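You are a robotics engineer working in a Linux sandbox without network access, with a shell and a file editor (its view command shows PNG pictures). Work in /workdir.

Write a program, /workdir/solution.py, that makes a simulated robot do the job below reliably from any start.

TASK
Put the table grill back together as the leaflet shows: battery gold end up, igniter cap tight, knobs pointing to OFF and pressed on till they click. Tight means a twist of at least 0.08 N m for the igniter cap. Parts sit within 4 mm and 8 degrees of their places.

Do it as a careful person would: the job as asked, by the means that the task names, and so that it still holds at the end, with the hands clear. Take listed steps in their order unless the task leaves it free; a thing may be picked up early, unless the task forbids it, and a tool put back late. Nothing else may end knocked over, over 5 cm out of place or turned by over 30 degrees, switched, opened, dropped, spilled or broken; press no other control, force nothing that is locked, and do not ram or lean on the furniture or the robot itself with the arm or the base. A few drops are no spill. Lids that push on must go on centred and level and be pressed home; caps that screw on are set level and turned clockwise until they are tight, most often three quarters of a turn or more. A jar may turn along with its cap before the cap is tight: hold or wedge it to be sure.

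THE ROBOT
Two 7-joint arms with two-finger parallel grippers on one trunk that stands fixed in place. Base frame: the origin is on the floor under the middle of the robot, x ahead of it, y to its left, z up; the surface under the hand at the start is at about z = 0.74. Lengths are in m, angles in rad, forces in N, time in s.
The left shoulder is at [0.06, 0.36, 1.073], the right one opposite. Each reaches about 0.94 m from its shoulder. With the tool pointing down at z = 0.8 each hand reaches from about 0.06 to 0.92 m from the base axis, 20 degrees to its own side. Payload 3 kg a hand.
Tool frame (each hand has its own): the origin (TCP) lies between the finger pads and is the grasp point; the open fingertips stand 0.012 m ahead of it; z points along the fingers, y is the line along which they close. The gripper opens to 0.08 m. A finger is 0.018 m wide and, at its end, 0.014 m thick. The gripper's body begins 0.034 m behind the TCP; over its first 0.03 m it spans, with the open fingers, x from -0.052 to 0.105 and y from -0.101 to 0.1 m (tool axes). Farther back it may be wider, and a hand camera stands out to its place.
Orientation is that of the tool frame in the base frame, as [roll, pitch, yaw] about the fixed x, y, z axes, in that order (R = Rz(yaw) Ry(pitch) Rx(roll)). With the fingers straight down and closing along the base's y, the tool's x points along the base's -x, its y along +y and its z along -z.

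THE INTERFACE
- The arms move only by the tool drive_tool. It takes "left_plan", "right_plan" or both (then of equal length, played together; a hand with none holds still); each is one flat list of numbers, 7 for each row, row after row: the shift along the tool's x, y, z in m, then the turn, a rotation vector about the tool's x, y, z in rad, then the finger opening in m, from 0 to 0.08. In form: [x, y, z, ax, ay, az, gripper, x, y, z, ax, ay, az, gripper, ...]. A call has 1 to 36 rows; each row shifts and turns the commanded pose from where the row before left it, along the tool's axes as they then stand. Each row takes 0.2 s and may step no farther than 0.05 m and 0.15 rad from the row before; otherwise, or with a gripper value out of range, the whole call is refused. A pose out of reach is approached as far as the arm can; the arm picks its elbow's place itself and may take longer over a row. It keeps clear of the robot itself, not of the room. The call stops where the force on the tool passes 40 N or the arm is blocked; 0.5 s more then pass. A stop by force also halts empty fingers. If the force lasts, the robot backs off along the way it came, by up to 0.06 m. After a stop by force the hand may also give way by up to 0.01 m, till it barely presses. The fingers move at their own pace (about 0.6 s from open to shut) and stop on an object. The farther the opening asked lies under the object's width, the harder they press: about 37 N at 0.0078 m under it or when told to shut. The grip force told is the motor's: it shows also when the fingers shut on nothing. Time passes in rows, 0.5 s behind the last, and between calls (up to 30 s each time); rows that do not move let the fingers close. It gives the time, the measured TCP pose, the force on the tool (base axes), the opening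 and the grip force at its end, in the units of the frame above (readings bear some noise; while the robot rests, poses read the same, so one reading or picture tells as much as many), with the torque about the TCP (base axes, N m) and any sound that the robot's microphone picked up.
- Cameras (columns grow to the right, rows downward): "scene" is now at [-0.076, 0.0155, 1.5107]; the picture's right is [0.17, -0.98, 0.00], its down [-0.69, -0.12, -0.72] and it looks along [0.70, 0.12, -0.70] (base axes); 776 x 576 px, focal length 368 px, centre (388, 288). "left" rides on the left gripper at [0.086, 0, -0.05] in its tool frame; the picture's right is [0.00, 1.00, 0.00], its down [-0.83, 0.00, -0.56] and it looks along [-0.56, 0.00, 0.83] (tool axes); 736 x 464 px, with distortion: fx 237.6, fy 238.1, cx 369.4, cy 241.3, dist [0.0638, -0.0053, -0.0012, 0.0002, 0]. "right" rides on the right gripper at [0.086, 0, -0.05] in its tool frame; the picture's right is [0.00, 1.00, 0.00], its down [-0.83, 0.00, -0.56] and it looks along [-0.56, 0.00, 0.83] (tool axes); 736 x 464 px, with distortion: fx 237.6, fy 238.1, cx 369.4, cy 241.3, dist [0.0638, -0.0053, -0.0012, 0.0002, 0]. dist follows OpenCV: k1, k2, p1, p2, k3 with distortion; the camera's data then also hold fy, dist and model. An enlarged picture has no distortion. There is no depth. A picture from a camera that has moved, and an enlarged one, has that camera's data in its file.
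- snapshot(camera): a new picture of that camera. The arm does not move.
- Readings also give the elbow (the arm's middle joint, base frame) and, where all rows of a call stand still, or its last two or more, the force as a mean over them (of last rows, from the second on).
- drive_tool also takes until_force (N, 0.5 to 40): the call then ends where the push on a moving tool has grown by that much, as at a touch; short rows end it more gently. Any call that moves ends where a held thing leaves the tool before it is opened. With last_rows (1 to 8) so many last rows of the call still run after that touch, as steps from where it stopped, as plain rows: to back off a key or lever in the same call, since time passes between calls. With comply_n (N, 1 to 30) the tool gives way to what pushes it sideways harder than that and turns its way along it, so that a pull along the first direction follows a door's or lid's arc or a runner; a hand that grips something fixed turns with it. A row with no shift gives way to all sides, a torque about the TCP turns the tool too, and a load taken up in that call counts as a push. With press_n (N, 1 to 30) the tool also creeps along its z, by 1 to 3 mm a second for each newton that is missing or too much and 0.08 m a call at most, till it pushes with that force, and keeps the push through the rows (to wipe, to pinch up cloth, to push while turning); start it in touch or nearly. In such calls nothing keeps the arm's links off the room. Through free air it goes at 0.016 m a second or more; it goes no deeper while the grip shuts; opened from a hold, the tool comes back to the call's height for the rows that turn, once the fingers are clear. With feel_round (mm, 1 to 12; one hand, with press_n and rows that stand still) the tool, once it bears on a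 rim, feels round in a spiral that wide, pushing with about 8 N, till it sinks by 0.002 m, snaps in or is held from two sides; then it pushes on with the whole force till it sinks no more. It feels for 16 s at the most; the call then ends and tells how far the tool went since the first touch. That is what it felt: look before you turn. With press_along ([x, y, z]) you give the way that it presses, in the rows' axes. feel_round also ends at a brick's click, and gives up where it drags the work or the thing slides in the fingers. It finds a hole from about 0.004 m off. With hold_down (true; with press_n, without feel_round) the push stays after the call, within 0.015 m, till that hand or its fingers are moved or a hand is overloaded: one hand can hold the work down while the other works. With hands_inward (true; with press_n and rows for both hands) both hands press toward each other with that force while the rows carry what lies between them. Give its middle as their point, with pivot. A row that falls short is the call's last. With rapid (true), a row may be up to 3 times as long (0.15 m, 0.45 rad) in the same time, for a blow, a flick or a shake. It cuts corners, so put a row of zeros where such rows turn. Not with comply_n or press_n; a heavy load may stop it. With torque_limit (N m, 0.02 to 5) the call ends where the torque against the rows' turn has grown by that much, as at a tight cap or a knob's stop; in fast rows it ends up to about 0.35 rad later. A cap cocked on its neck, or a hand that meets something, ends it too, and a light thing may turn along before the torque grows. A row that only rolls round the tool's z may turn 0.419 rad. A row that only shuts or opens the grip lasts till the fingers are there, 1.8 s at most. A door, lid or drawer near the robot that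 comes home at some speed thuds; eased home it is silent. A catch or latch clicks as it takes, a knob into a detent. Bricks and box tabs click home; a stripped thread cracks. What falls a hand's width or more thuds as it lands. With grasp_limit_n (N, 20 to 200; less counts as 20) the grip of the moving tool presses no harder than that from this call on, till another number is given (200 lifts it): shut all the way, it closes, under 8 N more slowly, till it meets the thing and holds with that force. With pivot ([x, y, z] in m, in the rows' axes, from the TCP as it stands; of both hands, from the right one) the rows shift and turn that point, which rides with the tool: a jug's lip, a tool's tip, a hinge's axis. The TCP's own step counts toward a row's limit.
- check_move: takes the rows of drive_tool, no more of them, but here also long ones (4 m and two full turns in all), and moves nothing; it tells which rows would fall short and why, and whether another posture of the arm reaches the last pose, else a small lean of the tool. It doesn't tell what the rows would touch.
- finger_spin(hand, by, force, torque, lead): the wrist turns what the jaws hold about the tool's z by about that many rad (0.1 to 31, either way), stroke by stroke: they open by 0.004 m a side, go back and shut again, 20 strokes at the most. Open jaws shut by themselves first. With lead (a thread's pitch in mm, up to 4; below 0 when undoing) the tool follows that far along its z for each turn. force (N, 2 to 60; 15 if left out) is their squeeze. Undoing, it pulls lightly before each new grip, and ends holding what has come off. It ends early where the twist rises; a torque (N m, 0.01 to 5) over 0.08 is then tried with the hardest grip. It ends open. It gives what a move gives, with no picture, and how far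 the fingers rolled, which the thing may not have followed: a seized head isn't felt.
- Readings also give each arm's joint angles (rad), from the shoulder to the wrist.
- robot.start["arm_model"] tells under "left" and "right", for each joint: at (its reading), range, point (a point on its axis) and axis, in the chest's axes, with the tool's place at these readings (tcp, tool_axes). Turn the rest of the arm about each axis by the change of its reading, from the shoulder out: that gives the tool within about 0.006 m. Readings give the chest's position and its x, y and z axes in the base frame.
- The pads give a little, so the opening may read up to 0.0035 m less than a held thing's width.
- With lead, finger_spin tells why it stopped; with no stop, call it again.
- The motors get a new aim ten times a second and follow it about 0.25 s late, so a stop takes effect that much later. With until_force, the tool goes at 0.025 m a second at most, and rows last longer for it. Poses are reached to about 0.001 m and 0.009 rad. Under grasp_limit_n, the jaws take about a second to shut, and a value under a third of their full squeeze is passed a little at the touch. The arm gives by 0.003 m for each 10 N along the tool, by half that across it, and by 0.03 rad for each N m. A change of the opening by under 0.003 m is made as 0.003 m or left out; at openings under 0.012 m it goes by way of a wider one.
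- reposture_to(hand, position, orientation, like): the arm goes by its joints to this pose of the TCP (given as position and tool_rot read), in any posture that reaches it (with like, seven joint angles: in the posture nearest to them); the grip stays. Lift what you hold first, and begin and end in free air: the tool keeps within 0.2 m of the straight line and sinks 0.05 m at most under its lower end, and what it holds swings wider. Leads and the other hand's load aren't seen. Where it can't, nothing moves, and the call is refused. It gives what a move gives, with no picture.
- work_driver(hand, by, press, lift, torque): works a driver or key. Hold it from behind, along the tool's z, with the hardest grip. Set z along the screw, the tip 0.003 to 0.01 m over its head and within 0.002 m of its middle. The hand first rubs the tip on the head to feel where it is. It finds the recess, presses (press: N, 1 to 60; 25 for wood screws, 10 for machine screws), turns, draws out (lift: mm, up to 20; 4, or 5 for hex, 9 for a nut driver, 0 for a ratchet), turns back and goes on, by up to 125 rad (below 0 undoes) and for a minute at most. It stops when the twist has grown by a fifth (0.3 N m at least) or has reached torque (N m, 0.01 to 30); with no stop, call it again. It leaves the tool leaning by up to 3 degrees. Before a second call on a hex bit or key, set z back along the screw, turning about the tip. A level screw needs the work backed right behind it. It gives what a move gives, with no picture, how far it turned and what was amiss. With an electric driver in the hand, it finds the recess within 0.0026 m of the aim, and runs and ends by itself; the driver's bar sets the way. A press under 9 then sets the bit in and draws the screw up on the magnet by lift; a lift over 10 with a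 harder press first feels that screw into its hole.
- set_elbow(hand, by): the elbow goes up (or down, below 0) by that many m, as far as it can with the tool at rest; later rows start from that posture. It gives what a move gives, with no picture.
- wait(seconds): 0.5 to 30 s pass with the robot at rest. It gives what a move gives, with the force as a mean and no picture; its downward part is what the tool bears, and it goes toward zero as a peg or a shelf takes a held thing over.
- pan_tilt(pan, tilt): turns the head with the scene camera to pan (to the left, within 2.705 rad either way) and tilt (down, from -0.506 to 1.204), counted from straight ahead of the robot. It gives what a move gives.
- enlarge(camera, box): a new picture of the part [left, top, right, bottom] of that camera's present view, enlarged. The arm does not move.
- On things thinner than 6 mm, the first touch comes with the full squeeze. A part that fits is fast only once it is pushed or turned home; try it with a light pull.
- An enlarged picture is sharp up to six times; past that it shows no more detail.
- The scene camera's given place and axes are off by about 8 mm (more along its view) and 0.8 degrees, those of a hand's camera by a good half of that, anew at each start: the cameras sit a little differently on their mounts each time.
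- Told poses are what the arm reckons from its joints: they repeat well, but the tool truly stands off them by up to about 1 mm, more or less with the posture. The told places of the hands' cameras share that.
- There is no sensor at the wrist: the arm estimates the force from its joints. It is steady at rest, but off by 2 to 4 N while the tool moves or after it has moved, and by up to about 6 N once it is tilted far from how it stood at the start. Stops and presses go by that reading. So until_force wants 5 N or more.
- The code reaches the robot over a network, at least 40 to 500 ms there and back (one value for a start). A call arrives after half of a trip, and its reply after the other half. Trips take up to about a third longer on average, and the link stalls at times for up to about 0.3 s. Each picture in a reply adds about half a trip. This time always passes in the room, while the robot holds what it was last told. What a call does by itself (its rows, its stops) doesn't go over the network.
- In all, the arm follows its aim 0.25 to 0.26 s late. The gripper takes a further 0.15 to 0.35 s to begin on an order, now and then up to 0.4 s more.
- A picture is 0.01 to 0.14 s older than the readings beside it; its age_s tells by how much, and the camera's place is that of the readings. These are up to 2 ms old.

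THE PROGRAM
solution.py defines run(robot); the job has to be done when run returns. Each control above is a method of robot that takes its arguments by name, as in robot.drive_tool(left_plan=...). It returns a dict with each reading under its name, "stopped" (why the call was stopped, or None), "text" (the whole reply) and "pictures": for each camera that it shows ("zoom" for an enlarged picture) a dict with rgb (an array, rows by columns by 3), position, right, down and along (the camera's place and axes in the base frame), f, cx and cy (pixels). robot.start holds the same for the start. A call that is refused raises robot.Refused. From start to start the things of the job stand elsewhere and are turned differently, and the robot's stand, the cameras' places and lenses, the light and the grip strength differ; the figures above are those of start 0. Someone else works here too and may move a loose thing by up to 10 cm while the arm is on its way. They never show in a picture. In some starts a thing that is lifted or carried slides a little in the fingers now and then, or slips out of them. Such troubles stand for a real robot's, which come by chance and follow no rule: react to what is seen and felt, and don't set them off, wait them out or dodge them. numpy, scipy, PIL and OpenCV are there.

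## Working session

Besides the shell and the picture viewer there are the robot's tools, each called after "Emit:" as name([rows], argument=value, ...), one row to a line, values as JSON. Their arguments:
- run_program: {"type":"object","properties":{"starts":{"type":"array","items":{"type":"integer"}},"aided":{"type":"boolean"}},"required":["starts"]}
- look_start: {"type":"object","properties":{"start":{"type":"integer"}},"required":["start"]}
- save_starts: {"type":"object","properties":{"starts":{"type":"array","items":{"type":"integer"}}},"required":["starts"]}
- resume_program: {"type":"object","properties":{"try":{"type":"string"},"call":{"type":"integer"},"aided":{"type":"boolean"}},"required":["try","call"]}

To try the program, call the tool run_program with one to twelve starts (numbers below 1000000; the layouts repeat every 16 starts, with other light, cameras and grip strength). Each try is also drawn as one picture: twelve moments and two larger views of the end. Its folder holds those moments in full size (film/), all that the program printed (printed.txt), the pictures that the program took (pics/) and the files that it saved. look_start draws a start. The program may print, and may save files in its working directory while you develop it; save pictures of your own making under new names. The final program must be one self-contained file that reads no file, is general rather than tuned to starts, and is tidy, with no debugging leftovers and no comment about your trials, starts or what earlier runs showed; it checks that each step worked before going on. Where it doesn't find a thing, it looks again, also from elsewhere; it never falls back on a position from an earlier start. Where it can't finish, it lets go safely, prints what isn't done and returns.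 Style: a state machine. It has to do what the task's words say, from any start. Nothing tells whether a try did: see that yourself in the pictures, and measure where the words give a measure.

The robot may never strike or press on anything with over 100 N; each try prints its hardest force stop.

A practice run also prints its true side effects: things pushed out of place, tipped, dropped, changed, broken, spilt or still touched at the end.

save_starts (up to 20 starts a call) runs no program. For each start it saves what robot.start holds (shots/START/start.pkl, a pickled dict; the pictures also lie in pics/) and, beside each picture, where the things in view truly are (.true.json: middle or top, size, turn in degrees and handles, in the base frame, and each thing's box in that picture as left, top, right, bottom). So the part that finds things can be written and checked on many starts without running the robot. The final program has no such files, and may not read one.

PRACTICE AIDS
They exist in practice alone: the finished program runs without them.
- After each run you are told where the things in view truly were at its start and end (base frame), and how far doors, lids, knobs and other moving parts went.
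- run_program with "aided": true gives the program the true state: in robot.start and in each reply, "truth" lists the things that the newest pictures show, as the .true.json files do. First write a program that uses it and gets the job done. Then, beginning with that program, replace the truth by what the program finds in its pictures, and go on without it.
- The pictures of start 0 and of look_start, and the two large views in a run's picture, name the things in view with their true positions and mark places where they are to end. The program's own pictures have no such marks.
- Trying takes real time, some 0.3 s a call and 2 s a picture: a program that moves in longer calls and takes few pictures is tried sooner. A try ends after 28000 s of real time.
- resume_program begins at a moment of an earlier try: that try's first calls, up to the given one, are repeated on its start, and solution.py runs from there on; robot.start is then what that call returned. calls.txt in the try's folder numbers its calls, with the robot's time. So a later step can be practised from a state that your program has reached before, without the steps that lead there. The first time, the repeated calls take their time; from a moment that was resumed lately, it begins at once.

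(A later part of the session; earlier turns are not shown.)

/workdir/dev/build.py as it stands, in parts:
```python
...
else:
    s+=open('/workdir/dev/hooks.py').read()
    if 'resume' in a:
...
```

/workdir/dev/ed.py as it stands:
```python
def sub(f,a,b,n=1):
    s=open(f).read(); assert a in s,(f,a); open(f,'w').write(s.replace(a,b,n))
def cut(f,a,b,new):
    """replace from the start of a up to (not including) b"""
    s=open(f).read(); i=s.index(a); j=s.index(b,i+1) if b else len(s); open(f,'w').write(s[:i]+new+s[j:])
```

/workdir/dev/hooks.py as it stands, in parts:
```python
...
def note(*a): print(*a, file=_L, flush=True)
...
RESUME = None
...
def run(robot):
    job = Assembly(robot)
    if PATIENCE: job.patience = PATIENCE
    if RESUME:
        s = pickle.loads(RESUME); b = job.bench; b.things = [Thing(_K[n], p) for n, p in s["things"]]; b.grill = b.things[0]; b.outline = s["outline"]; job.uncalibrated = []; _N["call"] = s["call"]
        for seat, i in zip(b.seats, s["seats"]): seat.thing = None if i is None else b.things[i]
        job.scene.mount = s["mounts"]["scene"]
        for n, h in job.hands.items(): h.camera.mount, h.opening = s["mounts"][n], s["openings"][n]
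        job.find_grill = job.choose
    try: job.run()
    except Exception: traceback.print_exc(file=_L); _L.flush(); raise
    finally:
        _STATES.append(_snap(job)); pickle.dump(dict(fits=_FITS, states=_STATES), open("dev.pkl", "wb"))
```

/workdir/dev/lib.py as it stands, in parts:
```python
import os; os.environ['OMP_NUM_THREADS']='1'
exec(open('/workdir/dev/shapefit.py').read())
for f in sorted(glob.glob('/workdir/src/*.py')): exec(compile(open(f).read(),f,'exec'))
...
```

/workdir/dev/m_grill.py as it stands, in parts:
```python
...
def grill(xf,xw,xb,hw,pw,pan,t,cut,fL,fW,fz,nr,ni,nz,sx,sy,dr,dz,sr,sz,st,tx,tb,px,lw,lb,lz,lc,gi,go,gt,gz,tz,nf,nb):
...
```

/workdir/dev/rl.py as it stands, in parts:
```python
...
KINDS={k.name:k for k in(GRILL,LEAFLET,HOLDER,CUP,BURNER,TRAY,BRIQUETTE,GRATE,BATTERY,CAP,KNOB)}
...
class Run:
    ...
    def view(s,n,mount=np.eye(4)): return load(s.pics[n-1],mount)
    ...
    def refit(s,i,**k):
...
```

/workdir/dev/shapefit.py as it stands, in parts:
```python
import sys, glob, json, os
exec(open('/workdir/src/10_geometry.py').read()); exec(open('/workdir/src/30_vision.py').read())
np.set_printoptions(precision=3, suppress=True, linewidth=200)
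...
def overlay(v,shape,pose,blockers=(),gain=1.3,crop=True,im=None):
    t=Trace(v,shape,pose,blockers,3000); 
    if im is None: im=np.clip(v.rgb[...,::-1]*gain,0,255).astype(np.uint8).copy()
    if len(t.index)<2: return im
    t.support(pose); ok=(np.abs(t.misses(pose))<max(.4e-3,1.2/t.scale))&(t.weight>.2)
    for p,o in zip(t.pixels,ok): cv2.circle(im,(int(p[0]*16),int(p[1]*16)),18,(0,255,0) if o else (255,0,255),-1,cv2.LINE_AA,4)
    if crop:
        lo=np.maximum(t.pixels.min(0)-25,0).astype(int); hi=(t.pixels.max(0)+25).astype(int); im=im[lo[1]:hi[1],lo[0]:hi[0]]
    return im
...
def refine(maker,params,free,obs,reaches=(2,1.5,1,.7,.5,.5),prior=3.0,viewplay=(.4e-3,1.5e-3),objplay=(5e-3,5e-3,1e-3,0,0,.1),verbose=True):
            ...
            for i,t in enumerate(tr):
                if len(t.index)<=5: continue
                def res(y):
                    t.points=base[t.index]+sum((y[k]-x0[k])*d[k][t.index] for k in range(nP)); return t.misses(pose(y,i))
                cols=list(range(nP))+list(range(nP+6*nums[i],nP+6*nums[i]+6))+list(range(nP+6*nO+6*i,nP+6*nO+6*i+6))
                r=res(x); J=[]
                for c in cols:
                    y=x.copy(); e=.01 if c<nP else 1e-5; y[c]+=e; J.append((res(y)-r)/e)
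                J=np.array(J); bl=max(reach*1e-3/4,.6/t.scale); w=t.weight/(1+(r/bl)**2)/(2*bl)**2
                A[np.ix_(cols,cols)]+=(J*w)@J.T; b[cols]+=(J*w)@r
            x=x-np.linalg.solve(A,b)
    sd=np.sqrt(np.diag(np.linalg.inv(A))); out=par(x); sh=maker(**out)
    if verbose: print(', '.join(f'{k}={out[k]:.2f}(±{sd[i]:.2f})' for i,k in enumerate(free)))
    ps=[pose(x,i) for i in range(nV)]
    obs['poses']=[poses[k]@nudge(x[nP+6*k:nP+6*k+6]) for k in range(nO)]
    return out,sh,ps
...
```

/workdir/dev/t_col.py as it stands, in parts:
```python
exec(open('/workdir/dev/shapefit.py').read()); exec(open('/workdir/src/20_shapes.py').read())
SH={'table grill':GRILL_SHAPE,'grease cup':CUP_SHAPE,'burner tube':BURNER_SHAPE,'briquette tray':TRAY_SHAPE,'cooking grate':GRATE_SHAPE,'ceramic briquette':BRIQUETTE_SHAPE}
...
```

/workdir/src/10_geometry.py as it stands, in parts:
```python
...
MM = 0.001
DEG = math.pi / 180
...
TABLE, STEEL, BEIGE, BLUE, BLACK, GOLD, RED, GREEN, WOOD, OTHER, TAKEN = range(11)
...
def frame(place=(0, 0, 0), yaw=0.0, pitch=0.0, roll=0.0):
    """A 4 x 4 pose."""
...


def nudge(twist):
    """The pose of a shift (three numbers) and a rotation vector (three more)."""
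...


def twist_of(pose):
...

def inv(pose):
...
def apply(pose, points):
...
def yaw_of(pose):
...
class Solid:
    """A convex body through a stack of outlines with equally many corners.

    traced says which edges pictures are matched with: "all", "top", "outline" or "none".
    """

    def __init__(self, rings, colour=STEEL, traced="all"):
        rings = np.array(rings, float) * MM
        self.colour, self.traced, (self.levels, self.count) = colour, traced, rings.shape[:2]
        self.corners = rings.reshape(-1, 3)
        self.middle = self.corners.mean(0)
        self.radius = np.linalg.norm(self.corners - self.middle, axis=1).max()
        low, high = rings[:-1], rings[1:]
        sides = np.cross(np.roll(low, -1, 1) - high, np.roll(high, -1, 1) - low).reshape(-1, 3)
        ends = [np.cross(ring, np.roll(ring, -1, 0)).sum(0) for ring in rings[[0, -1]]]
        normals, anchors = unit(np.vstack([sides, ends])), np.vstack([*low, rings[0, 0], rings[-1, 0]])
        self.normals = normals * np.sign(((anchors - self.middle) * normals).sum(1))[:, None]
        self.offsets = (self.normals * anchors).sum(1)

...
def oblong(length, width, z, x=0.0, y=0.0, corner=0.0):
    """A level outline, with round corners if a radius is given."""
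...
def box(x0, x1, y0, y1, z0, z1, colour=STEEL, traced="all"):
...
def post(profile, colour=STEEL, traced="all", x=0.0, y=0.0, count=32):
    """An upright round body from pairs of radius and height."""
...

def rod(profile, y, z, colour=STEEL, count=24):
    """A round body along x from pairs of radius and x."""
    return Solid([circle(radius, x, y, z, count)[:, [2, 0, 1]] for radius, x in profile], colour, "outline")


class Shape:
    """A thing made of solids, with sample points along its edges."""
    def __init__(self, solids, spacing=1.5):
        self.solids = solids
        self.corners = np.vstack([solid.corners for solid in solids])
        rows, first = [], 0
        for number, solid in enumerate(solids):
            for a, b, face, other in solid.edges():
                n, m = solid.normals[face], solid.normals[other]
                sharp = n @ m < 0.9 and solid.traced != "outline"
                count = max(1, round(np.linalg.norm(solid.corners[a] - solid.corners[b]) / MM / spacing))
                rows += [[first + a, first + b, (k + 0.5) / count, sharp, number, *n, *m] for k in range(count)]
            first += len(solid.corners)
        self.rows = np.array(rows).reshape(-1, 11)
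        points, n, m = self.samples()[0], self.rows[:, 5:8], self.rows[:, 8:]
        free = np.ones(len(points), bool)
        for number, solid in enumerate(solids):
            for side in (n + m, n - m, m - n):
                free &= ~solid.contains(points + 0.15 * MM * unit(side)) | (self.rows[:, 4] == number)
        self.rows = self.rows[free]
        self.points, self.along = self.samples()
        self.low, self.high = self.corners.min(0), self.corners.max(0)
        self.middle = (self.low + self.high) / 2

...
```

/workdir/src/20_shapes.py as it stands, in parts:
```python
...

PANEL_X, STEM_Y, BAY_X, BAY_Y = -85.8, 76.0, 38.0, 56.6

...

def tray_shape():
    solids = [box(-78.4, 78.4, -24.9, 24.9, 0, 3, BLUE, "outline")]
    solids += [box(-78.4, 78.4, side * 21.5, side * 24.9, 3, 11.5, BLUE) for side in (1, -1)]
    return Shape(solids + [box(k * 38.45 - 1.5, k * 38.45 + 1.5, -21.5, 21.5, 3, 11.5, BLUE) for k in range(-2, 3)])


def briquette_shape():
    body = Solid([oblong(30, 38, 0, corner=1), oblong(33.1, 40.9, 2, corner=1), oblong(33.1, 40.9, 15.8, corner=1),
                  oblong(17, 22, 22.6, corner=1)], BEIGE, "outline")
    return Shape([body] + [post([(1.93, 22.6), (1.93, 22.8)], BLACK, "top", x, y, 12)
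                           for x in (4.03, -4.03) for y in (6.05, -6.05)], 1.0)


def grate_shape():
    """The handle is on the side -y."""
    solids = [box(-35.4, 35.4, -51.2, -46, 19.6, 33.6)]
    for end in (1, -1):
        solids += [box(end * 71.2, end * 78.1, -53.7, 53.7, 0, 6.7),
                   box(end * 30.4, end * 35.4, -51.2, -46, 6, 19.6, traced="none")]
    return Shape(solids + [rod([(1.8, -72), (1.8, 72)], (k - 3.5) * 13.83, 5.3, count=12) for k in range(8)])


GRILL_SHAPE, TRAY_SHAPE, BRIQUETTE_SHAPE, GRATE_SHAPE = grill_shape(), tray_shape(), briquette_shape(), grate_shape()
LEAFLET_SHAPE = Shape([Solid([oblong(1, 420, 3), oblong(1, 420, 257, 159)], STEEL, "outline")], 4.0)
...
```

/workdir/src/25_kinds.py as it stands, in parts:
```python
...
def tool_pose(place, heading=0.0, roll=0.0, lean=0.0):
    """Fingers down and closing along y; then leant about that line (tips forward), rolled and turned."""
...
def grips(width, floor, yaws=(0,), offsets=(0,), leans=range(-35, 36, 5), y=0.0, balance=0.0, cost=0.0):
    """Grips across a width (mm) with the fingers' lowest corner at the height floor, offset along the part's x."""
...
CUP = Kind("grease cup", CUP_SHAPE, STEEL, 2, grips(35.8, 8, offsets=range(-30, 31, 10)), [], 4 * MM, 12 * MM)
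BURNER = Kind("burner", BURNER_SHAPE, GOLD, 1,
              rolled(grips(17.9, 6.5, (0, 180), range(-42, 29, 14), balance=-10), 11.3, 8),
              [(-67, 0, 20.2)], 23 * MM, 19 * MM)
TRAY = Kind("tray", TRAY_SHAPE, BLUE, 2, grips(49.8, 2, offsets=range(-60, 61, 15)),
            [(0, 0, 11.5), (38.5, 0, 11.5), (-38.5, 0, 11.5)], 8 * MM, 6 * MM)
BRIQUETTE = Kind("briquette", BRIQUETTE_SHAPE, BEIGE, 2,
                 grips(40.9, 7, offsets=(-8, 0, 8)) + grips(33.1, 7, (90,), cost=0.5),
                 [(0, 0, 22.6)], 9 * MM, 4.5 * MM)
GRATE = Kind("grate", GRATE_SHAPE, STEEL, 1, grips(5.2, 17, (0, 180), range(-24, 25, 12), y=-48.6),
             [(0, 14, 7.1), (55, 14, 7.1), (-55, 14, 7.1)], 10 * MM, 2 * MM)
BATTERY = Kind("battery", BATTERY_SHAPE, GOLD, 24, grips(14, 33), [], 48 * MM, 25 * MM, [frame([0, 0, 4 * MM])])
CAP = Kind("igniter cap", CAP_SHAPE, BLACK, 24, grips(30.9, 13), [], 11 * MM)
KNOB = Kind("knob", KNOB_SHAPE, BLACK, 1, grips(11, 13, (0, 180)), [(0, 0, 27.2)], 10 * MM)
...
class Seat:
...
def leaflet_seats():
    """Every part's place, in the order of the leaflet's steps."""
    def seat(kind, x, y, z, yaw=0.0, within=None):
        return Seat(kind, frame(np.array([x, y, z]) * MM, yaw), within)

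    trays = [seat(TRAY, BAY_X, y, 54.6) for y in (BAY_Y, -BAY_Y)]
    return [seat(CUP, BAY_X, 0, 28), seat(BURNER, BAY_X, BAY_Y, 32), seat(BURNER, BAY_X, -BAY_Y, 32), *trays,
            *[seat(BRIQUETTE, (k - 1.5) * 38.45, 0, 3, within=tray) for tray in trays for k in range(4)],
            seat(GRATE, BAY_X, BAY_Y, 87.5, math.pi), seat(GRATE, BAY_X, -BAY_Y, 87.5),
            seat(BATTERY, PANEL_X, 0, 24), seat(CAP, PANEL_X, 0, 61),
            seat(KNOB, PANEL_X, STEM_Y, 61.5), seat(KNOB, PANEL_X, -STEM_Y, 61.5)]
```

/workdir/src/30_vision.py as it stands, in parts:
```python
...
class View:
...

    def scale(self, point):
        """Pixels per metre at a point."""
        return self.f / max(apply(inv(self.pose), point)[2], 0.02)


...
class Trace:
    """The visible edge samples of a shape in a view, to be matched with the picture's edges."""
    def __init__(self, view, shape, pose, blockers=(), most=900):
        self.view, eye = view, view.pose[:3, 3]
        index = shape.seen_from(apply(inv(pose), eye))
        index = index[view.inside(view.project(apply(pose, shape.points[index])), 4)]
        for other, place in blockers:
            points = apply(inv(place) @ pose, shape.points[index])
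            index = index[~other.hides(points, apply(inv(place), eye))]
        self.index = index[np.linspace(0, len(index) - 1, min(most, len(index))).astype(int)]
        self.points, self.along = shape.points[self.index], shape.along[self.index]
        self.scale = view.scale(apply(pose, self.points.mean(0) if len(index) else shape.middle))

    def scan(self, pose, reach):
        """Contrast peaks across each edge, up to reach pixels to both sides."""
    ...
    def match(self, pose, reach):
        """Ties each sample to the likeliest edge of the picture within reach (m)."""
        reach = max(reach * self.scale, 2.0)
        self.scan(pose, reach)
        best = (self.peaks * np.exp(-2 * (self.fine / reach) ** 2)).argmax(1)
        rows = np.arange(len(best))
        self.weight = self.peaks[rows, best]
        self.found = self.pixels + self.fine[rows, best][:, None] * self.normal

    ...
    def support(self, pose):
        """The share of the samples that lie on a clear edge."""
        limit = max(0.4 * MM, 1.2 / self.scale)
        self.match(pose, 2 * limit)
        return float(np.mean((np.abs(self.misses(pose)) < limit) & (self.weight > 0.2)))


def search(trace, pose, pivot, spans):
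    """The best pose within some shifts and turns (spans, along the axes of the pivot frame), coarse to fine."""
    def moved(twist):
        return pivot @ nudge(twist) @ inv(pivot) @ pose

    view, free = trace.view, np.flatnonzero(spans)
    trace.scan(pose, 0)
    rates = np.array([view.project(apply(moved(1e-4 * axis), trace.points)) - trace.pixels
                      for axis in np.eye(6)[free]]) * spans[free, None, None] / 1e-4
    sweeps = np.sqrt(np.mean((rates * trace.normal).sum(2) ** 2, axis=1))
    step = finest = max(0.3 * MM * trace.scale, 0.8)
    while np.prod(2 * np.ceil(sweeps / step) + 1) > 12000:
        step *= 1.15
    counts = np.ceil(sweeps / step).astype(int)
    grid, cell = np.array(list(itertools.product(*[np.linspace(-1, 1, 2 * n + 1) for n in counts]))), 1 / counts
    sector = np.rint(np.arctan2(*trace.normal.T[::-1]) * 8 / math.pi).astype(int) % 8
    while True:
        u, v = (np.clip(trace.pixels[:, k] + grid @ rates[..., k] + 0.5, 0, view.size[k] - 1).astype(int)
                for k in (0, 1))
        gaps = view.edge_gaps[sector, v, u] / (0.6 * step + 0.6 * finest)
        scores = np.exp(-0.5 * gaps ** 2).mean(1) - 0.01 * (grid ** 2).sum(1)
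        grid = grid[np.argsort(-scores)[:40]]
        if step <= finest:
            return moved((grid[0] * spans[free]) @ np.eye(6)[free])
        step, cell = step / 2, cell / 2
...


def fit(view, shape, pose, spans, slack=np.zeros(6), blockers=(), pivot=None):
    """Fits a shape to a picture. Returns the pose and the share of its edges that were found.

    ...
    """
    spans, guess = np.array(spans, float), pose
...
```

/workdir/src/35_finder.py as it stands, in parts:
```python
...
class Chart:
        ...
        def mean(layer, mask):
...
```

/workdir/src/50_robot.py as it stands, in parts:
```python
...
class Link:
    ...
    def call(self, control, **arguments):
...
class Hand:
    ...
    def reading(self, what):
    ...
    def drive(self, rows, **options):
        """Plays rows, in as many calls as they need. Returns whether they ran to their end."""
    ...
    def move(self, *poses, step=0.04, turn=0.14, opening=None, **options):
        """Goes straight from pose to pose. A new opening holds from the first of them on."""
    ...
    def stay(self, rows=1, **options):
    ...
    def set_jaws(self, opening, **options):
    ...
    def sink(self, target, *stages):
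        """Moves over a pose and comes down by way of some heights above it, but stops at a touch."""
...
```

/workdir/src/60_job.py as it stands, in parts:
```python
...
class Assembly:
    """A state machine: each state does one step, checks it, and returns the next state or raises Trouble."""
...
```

View /workdir/pics/briquette.png

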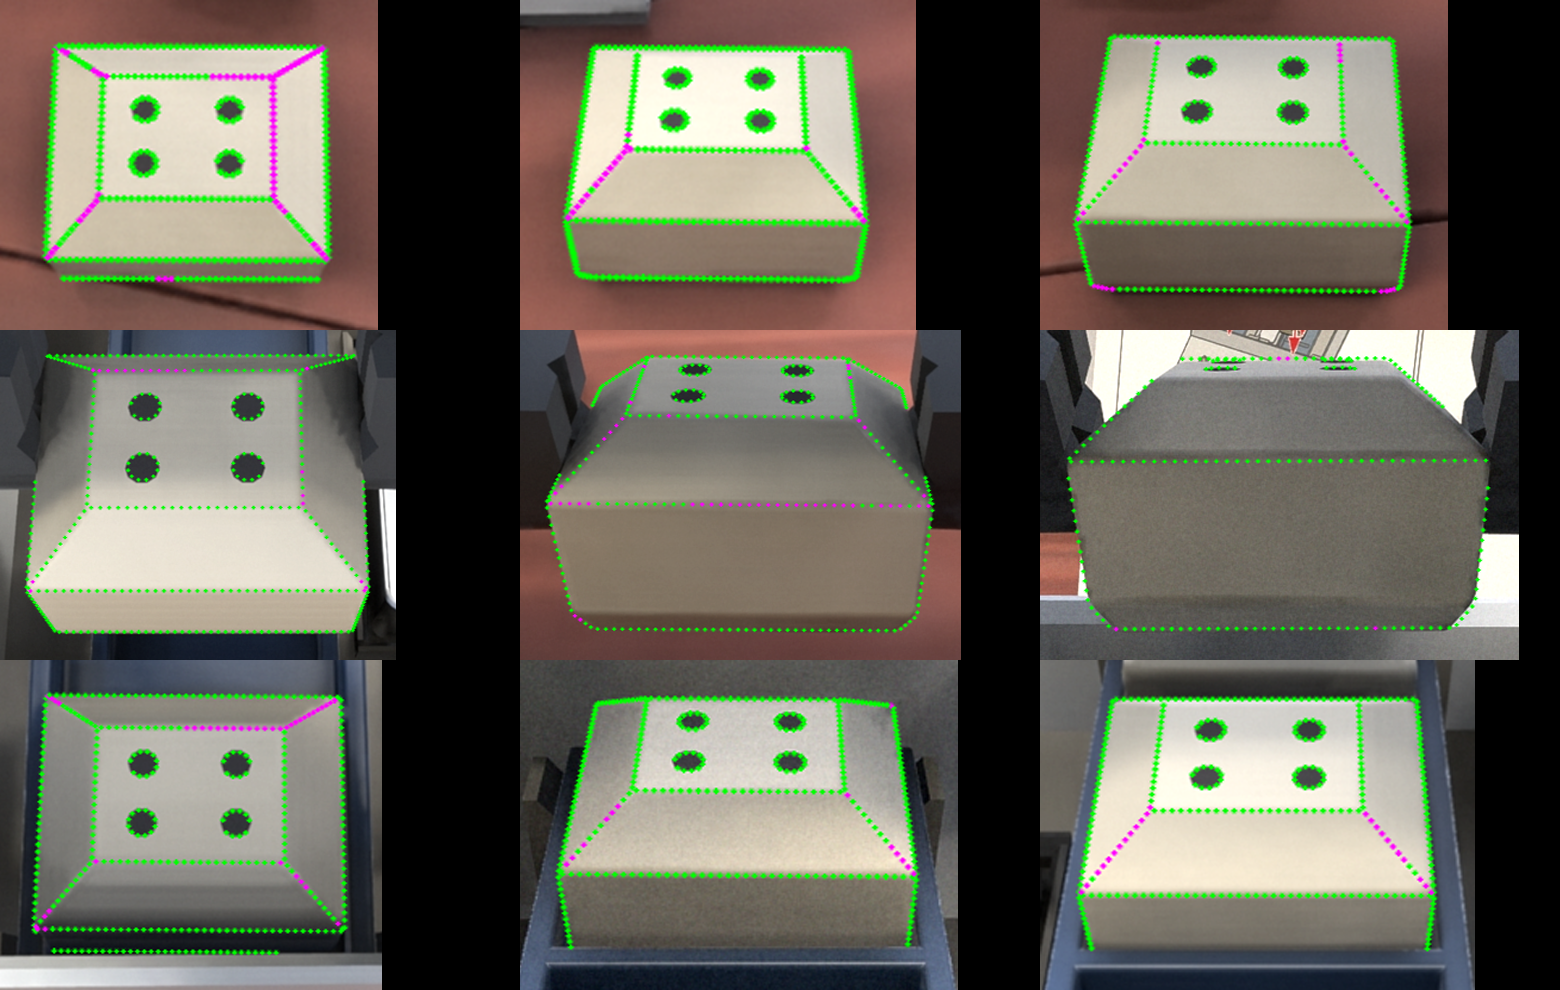

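View /workdir/pics/grate.png

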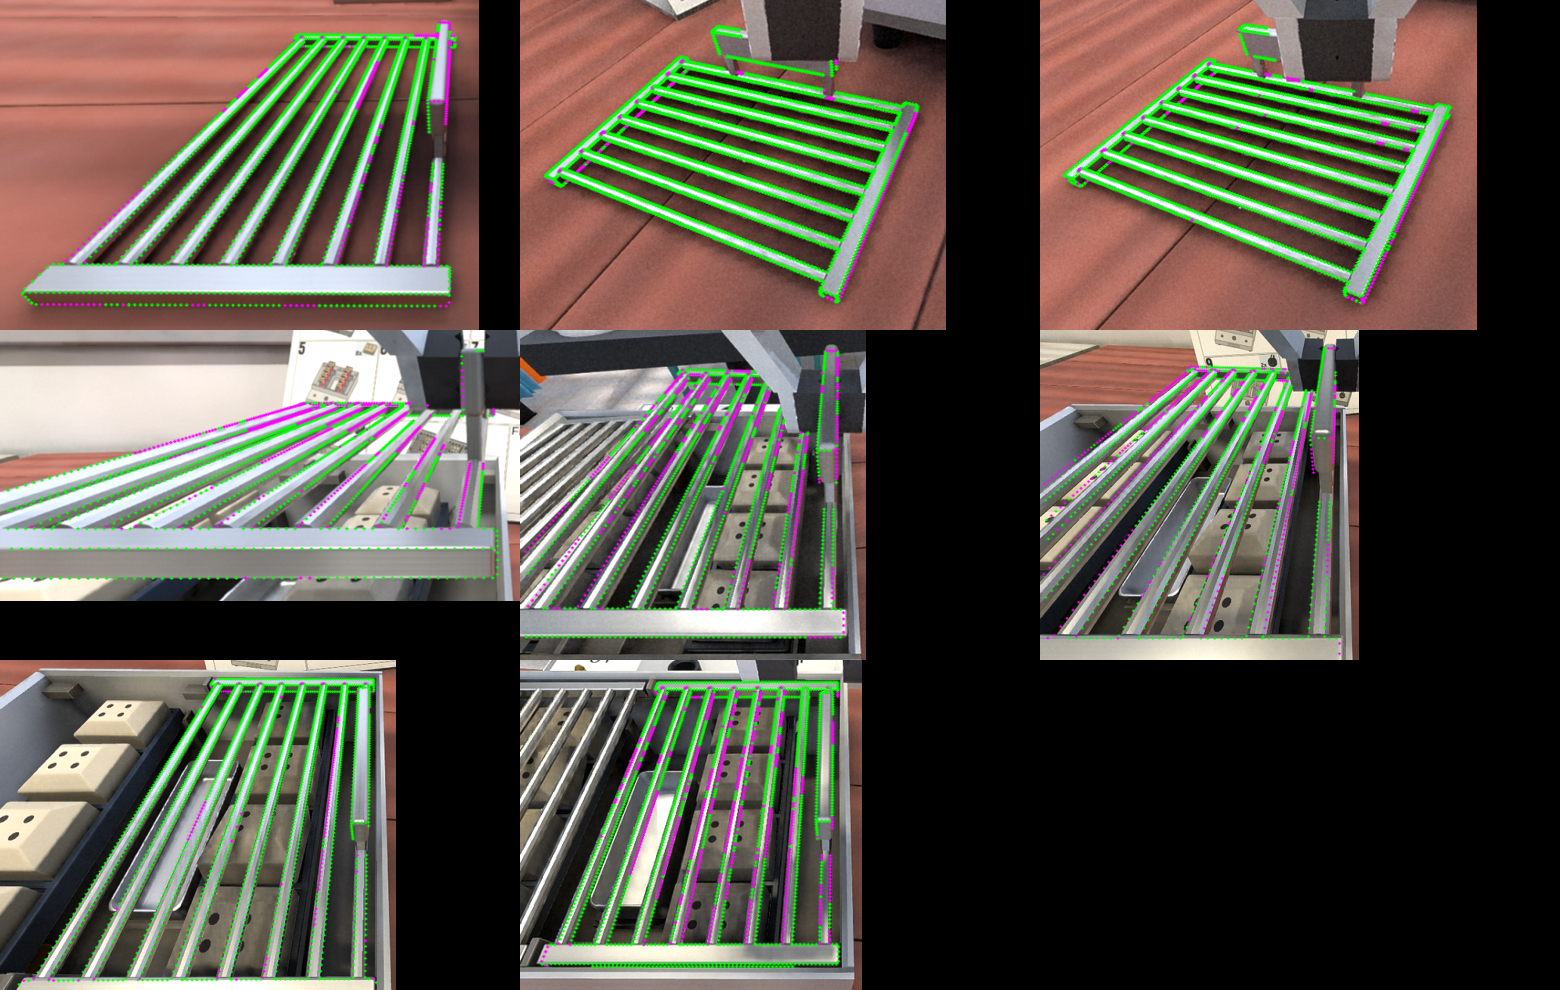

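```bash
cd /workdir && python3 - <<'E'
exec(open('dev/ed.py').read())
f='src/10_geometry.py'
sub(f,'''    traced says which edges pictures are matched with: "all", "top", "outline" or "none".
''','''    traced says which edges pictures are matched with ("all", "top", "outline" or "none"), weight how much they count.
''')
sub(f,'''colour=STEEL, traced="all"):
        rings = np.array(rings, float) * MM
        self.colour, self.traced, (self.levels, self.count) = colour, traced, rings.shape[:2]''','''colour=STEEL, traced="all", weight=1.0):
        rings = np.array(rings, float) * MM
        self.colour, self.traced, self.weight, (self.levels, self.count) = colour, traced, weight, rings.shape[:2]''')
sub(f,'def rod(profile, y, z, colour=STEEL, count=24):','def rod(profile, y, z, count, weight):')
sub(f,'for radius, x in profile], colour, "outline")','for radius, x in profile], STEEL, "outline", weight)')
sub(f,'''                count = max(1, round(np.linalg.norm(solid.corners[a] - solid.corners[b]) / MM / spacing))
''','''                count = max(1, round(np.linalg.norm(solid.corners[a] - solid.corners[b]) / MM / spacing * solid.weight))
''')
f='src/20_shapes.py'
cut(f,'def tray_shape','GRILL_SHAPE, TRAY','''def tray_shape():
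    solids = [box(-78.5, 78.5, -25, 25, 0, 4, BLUE, "outline")]
    solids += [box(-78.5, 78.5, side * 21.7, side * 25, 4, 11.7, BLUE) for side in (1, -1)]
    return Shape(solids + [box(k * POCKET - 1.55, k * POCKET + 1.55, -21.7, 21.7, 4, 11.7, BLUE) for k in range(-2, 3)])


def briquette_shape():
    body = Solid([oblong(30, 37.5, 0), oblong(33, 40.8, 3.3), oblong(33, 40.8, 17.2), oblong(18.3, 24.5, 23.5)], BEIGE)
    return Shape([body] + [post([(1.8, 23.5), (1.8, 23.7)], BLACK, "top", x, y, 12)
                           for x in (4, -4) for y in (6, -6)], 1.0)


def grate_shape():
    """The handle is on the side -y."""
    solids = [box(-35, 35, -51.2, -45.8, 19.4, 33.4)]
    for end in (1, -1):
        solids += [box(end * 71.6, end * 78.4, -53.8, 53.8, 0, 5.8),
                   box(end * 30, end * 35, -51.2, -45.8, 6, 19.4, traced="none")]
    return Shape(solids + [rod([(1.8, -72), (1.8, 72)], (k - 3.5) * 13.86, 5.1, 12, 0.3) for k in range(8)])


''')
sub(f,'PANEL_X, STEM_Y, BAY_X, BAY_Y = -85.8, 76.0, 38.0, 56.6','PANEL_X, STEM_Y, BAY_X, BAY_Y, POCKET = -85.8, 76.0, 38.0, 56.6, 38.47')
cut(f,'BURNER_SHAPE','BATTERY_SHAPE','''BURNER_SHAPE = Shape([box(-78.3, -56.6, -9.7, 9.7, 0, 20.6, GOLD), box(65.5, 78.4, -4.8, 4.8, 0, 14.6),
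                      rod([(8.9, -56.6), (8.9, 60.5), (6.8, 65.5)], 0, 11.9, 24, 0.6)])
''')
f='src/25_kinds.py'
cut(f,'    trays = [seat',None,'''    trays = [seat(TRAY, BAY_X, y, 54.8) for y in (BAY_Y, -BAY_Y)]
    return [seat(CUP, BAY_X, 0, 28), seat(BURNER, BAY_X, BAY_Y, 31), seat(BURNER, BAY_X, -BAY_Y, 31), *trays,
            *[seat(BRIQUETTE, (k - 1.5) * POCKET, 0, 4, within=tray) for tray in trays for k in range(4)],
            seat(GRATE, BAY_X, BAY_Y, 87.8, math.pi), seat(GRATE, BAY_X, -BAY_Y, 87.8),
            seat(BATTERY, PANEL_X, 0, 33.5), seat(CAP, PANEL_X, 0, 60),
            seat(KNOB, PANEL_X, STEM_Y, 61.5), seat(KNOB, PANEL_X, -STEM_Y, 61.5)]
''')
sub(f,'grips(14, 33), [], 48 * MM, 25 * MM','grips(14, 37), [], 39 * MM, 15 * MM')
sub(f,'[(0, 0, 22.6)], 9 * MM','[(0, 0, 23.6)], 8 * MM')
f='src/30_vision.py'
sub(f,'''    def scale(self, point):
        """Pixels per metre at a point."""
        return self.f / max(apply(inv(self.pose), point)[2], 0.02)''','''    def scale(self, points):
        """Pixels per metre at a point, or at each of several."""
        return self.f / np.maximum(apply(inv(self.pose), points)[..., 2], 0.02)''')
sub(f,'''        self.scale = view.scale(apply(pose, self.points.mean(0) if len(index) else shape.middle))
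''','''        self.scale = view.scale(apply(pose, self.points))
''')
sub(f,'''        reach = max(reach * self.scale, 2.0)
        self.scan(pose, reach)
''','''        reach = np.maximum(reach * self.scale[:, None], 2.0)
        self.scan(pose, reach.max())
''')
sub(f,'limit = max(0.4 * MM, 1.2 / self.scale)','limit = np.maximum(0.4 * MM, 1.2 / self.scale)')
sub(f,'max(0.3 * MM * trace.scale, 0.8)','max(0.3 * MM * trace.scale.mean(), 0.8)')
cut(f,'def fit(',None,'''def fit(view, shape, guess, spans, slack=np.zeros(6), blockers=(), pivot=None):
    """Fits a shape to a picture. Returns the pose and the share of its edges that were found.

    spans are the shifts and turns that are searched; slack is the play left in the other directions.
    """
    spans, pose = np.array(spans, float), guess
    pivot = frame(apply(guess, shape.middle)) if pivot is None else pivot
    for part in (1, 0.2) if spans[3:].max() > 0.1 else (1,):
        trace = Trace(view, shape, pose, blockers, 300)
        if len(trace.index) < 25:
            return guess, 0.0
        pose = search(trace, pose, pose @ inv(guess) @ pivot, part * spans)
    play = np.maximum(spans, slack)
    near = settle(view, shape, guess, guess, np.minimum(play, [MM] * 3 + [0.02] * 3), blockers, pivot)
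    far = settle(view, shape, pose, guess, play, blockers, pivot)
    return far if far[1] > near[1] + 0.05 else near


def settle(view, shape, pose, guess, play, blockers, pivot):
    """Draws a pose onto the nearest edges, held to the guess by springs as soft as the play."""
    def moved(values):
        return pivot @ nudge(values @ np.diag(play)[play > 0]) @ inv(pivot) @ guess

    values = twist_of(inv(pivot) @ pose @ inv(guess) @ pivot)[play > 0] / play[play > 0]
    trace = Trace(view, shape, pose, blockers)
    if len(trace.index) < 25:
        return pose, 0.0
    for reach in (1.4 * MM, 0.9 * MM, 0.6 * MM):
        trace.match(pose, reach)
        blur, springs = np.maximum(reach / 4, 0.6 / trace.scale), np.eye(len(values))
        for _ in range(4):
            misses = trace.misses(pose)
            rates = np.array([trace.misses(moved(values + 0.01 * axis)) - misses for axis in springs]) / 0.01
            pulls = rates * trace.weight / (1 + (misses / blur) ** 2) / (4 * blur) ** 2
            values = values - np.linalg.solve(pulls @ rates.T + springs, pulls @ misses + values)
            pose = moved(values)
    return pose, trace.support(pose)
''')
sub('dev/shapefit.py','max(.4e-3,1.2/t.scale)','np.maximum(.4e-3,1.2/t.scale)')
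sub('dev/shapefit.py','bl=max(reach*1e-3/4,.6/t.scale)','bl=np.maximum(reach*1e-3/4,.6/t.scale)')
E
cat > /tmp/a.py <<'E'
exec(open('/workdir/dev/rl.py').read())
for n in ('009_start4','009_start7'):
    R=Run(n); o=''
    for i,f in enumerate(R.fits):
        if f['pivot'] is not None and f['shape'] in KINDS:
            p,s=R.refit(i,spans=[0.008, 0, 0.008, 0.03, 0.15, 0]); t=twist_of(inv(f['pivot'])@p@inv(f['guess'])@f['pivot']); v=np.r_[t[:3]*1e3,t[3:]/DEG].round(1)
            o+=f" |{i} {f['shape'][:4]} {s:.2f}"+''.join(f' {k}{x:g}' for k,x in zip('xyzRPY',v) if abs(x)>=.7)
    print(o)
E
python3 /tmp/a.py
```

```text
Traceback (most recent call last):
  File "/tmp/a.py", line 6, in <module>
    p,s=R.refit(i,spans=[0.008, 0, 0.008, 0.03, 0.15, 0]); t=twist_of(inv(f['pivot'])@p@inv(f['guess'])@f['pivot']); v=np.r_[t[:3]*1e3,t[3:]/DEG].round(1)
        ~~~~~~~^^^^^^^^^^^^^^^^^^^^^^^^^^^^^^^^^^^^^^^^^^
  File "<string>", line 11, in refit
  File "/workdir/src/30_vision.py", line 145, in fit
    near = settle(view, shape, guess, guess, np.minimum(play, [MM] * 3 + [0.02] * 3), blockers, pivot)
  File "/workdir/src/30_vision.py", line 168, in settle
    return pose, trace.support(pose)
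                 ~~~~~~~~~~~~~^^^^^^
  File "/workdir/src/30_vision.py", line 99, in support
    self.match(pose, 2 * limit)
    ~~~~~~~~~~^^^^^^^^^^^^^^^^^
  File "/workdir/src/30_vision.py", line 87, in match
    best = (self.peaks * np.exp(-2 * (self.fine / reach) ** 2)).argmax(1)
                                      ~~~~~~~~~~^~~~~~~
ValueError: operands could not be broadcast together with shapes (116,19) (116,116) 
```

```bash
cd /workdir && sed -i 's/reach = np.maximum(reach \* self.scale\[:, None\], 2.0)/reach = np.maximum(reach * self.scale, 2.0)[:, None]/' src/30_vision.py && python3 /tmp/a.py
```

```text
 |13 grea 0.95 z1.2 |18 burn 0.94 x-0.9 |23 burn 0.92 |27 tray 0.86 z1.4 |31 tray 0.91 x-1.2 z1.3 |36 briq 0.94 |40 briq 0.87 |49 briq 0.97 z0.8 P1.3 |55 briq 0.88 |61 briq 0.91 z0.8 |67 briq 0.96 z1.4 |72 briq 0.91 z2.1 P1 |75 briq 0.90 z1.9 R-0.7 |80 briq 0.85 z1.3 |83 briq 0.94 z1 R-0.7 |88 briq 0.95 z3 |91 briq 0.88 z1.1 |95 briq 0.94 z1.4 |99 briq 0.87 x1.3 z2.9 P-0.8 |104 grat 0.73 |110 grat 0.77 x-0.7 z4.9 R-1.3 |115 batt 0.97 |119 igni 0.98 z-1 |124 knob 0.94 y0.7 |128 knob 0.99
 |13 grea 0.93 |18 burn 0.94 |23 burn 0.93 |28 tray 0.81 z1 |33 tray 1.00 P1.9 |36 tray 0.90 z1 |41 briq 0.92 |48 briq 0.95 |54 briq 0.93 |60 briq 0.92 |64 briq 0.92 z0.7 |69 briq 0.96 z1.4 |72 briq 0.91 z1.3 R0.8 P-0.8 |76 briq 0.93 x1.9 z4 P0.7 |79 briq 0.93 z0.7 |83 briq 0.90 |87 briq 0.91 z2.2 R-1 Y-0.7 |91 grat 0.80 x-0.7 |97 grat 0.78 x-1 |102 batt 0.99 x-1.9 z1.1 P-0.7 |107 igni 0.96 |112 knob 0.95 |116 knob 0.96 z-0.7
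```

```bash
cd /workdir && sed -n '414,417p;431,432p' runs/009_start7/calls.txt | cut -c1-200; cat > /tmp/x.py <<'E'

def screw_on(self):
    hand = self.hand
    tool = self.move.place.pose @ inv(self.held)
    g = yaw_of(self.bench.grill.pose)
    tool = tool_pose(tool[:3, 3], g + 0.7)
    hand.sink(tool, 0.02, 0.012)
    hand.stay(10, press_n=6)
    def j(): note("   j7 %.3f" % hand.reading("joint angles")[6])
    hits = 0
    for k in range(20):
        hand.set_jaws(0, grasp_limit_n=30)
        ok = hand.drive([[0, 0, 0, 0, 0, 0.2, 0]] * 7, press_n=4, torque_limit=0.15); j()
        hand.set_jaws(0.037)
        hand.move(tool_pose([*tool[:2, 3], hand.pose[2, 3]], g + 0.7)); j()
        hits += not ok
        if hits >= 3: break
    for k in range(2):
        self.link.call("finger_spin", hand=hand.name, by=1.4, force=30, torque=0.15, lead=2); j()
        hand.opening = 0.04; hand.move(tool_pose([*tool[:2, 3], hand.pose[2, 3]], g + 0.7)); j()
    hand.move(tool_pose([*tool[:2, 3], hand.pose[2, 3]], g)); j()
    hand.set_jaws(0, grasp_limit_n=200); hand.stay(4)
    for k in range(10):
        hand.drive([[0, 0, 0, 0, 0, -0.01, 0]] + [[0] * 7] * 3); j()
    for k in range(24):
        hand.drive([[0, 0, 0, 0, 0, 0.015, 0]] + [[0] * 7] * 3); j()
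Assembly.screw_on = screw_on
E
python3 dev/build.py resume 009_start7 415 -p 1 -x /tmp/x.py
```

```text
414 812.0 s wait
415 812.1 s enlarge
416 817.2 s drive_tool
417 818.4 s wait
431 906.0 s finger_spin
432 907.4 s drive_tool
1543 lines
```

Emit:
resume_program(try="009_start7", call=415, aided=true)

```text
start 7: the program crashed; ended at 812 s after 0 calls; force stops 0; side effects: none; picture: runs/010_start7/film.png
truly, at the start (base frame, m): table grill middle [0.709, 0.08, 0.788], turned -86.0 degrees; grease cup middle [0.805, -0.286, 0.751], turned -99.0 degrees; burner tube middle [0.671, 0.412, 0.75], turned -85.0 degrees; briquette tray middle [0.855, 0.411, 0.746], turned -91.0 degrees; cooking grate middle [0.656, 0.302, 0.757], turned -94.0 degrees; ceramic briquette middle [0.617, -0.102, 0.752], turned -77.0 degrees; ceramic briquette middle [0.675, -0.116, 0.752], turned -85.0 degrees; ceramic briquette middle [0.758, -0.091, 0.752], turned -97.0 degrees; ceramic briquette middle [0.849, -0.127, 0.752], turned -102.0 degrees; burner tube middle [0.685, 0.505, 0.75], turned -61.0 degrees; briquette tray middle [0.912, 0.518, 0.746], turned -97.0 degrees; cooking grate middle [0.856, 0.3, 0.757], turned -93.0 degrees; ceramic briquette middle [0.606, -0.164, 0.752], turned -80.0 degrees; ceramic briquette middle [0.682, -0.197, 0.752], turned -73.0 degrees; ceramic briquette middle [0.757, -0.156, 0.752], turned -86.0 degrees; ceramic briquette middle [0.846, -0.208, 0.752], turned -76.0 degrees
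truly, at the end (base frame, m): table grill middle [0.709, 0.08, 0.788], turned -86.0 degrees; grease cup middle [0.746, 0.082, 0.779], turned -86.0 degrees; burner tube middle [0.743, 0.14, 0.781], turned -86.0 degrees; briquette tray middle [0.751, 0.026, 0.801], turned -86.0 degrees; cooking grate middle [0.744, 0.139, 0.845], turned 94.0 degrees; ceramic briquette middle [0.685, 0.135, 0.811], turned 94.0 degrees; ceramic briquette middle [0.73, 0.024, 0.815], turned -86.0 degrees; ceramic briquette middle [0.724, 0.138, 0.811], turned -86.0 degrees; ceramic briquette middle [0.762, 0.142, 0.811], turned 95.0 degrees; burner tube middle [0.751, 0.025, 0.781], turned -86.0 degrees; briquette tray middle [0.743, 0.14, 0.801], turned -86.0 degrees; cooking grate middle [0.752, 0.026, 0.845], turned -86.0 degrees; ceramic briquette middle [0.801, 0.144, 0.811], turned -86.0 degrees; ceramic briquette middle [0.769, 0.027, 0.811], turned -85.0 degrees; ceramic briquette middle [0.693, 0.022, 0.811], turned 93.0 degrees; ceramic briquette middle [0.808, 0.031, 0.811], turned -85.0 degrees
Traceback (most recent call last):
  File "solution.py", line 1503, in run
    job = Assembly(robot)
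  File "solution.py", line 1224, in __init__
    self.scene = Camera(self.link, "scene")
                 ~~~~~~^^^^^^^^^^^^^^^^^^^^
  File "solution.py", line 1064, in __init__
    self.lens = link.robot.start["pictures"][name]
                ~~~~~~~~~~~~~~~~~~~~~~~~~~~~^^^^^^
KeyError: 'scene'
```

```bash
cd /workdir && python3 - <<'E'
exec(open('dev/ed.py').read())
sub('dev/hooks.py','''    job = Assembly(robot)
''','''    if RESUME:
        st = dict(robot.wait(seconds=0.5)); st["pictures"] = {c: robot.snapshot(camera=c)["pictures"][c] for c in ("scene", "left", "right")}; robot.start = st
    job = Assembly(robot)
''')
E
python3 dev/build.py resume 009_start7 415 -p 1 -x /tmp/x.py
```

```text
1545 lines
```

Emit:
resume_program(try="009_start7", call=415, aided=true)

```text
start 7: the program ran to its end; ended at 978 s after 92 calls; force stops 0; side effects: tg igniter is still touched; picture: runs/011_start7/film.png
truly, at the start (base frame, m): table grill middle [0.709, 0.08, 0.788], turned -86.0 degrees; grease cup middle [0.805, -0.286, 0.751], turned -99.0 degrees; burner tube middle [0.671, 0.412, 0.75], turned -85.0 degrees; briquette tray middle [0.855, 0.411, 0.746], turned -91.0 degrees; cooking grate middle [0.656, 0.302, 0.757], turned -94.0 degrees; ceramic briquette middle [0.617, -0.102, 0.752], turned -77.0 degrees; ceramic briquette middle [0.675, -0.116, 0.752], turned -85.0 degrees; ceramic briquette middle [0.758, -0.091, 0.752], turned -97.0 degrees; ceramic briquette middle [0.849, -0.127, 0.752], turned -102.0 degrees; burner tube middle [0.685, 0.505, 0.75], turned -61.0 degrees; briquette tray middle [0.912, 0.518, 0.746], turned -97.0 degrees; cooking grate middle [0.856, 0.3, 0.757], turned -93.0 degrees; ceramic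 briquette middle [0.606, -0.164, 0.752], turned -80.0 degrees; ceramic briquette middle [0.682, -0.197, 0.752], turned -73.0 degrees; ceramic briquette middle [0.757, -0.156, 0.752], turned -86.0 degrees; ceramic briquette middle [0.846, -0.208, 0.752], turned -76.0 degrees
truly, at the end (base frame, m): table grill middle [0.709, 0.08, 0.788], turned -86.0 degrees; grease cup middle [0.746, 0.082, 0.779], turned -86.0 degrees; briquette tray middle [0.751, 0.026, 0.801], turned -86.0 degrees; cooking grate middle [0.744, 0.139, 0.845], turned 94.0 degrees; ceramic briquette middle [0.685, 0.135, 0.811], turned 94.0 degrees; ceramic briquette middle [0.73, 0.024, 0.815], turned -86.0 degrees; ceramic briquette middle [0.723, 0.138, 0.811], turned -86.0 degrees; ceramic briquette middle [0.762, 0.141, 0.811], turned 95.0 degrees; burner tube middle [0.751, 0.025, 0.781], turned -86.0 degrees; briquette tray middle [0.743, 0.14, 0.801], turned -86.0 degrees; cooking grate middle [0.752, 0.026, 0.845], turned -86.0 degrees; ceramic briquette middle [0.801, 0.144, 0.811], turned -86.0 degrees; ceramic briquette middle [0.769, 0.027, 0.811], turned -85.0 degrees; ceramic briquette middle [0.693, 0.022, 0.811], turned 93.0 degrees; ceramic briquette middle [0.808, 0.031, 0.811], turned -85.0 degrees; igniter battery middle [0.623, 0.074, 0.799], turned -111.0 degrees
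```

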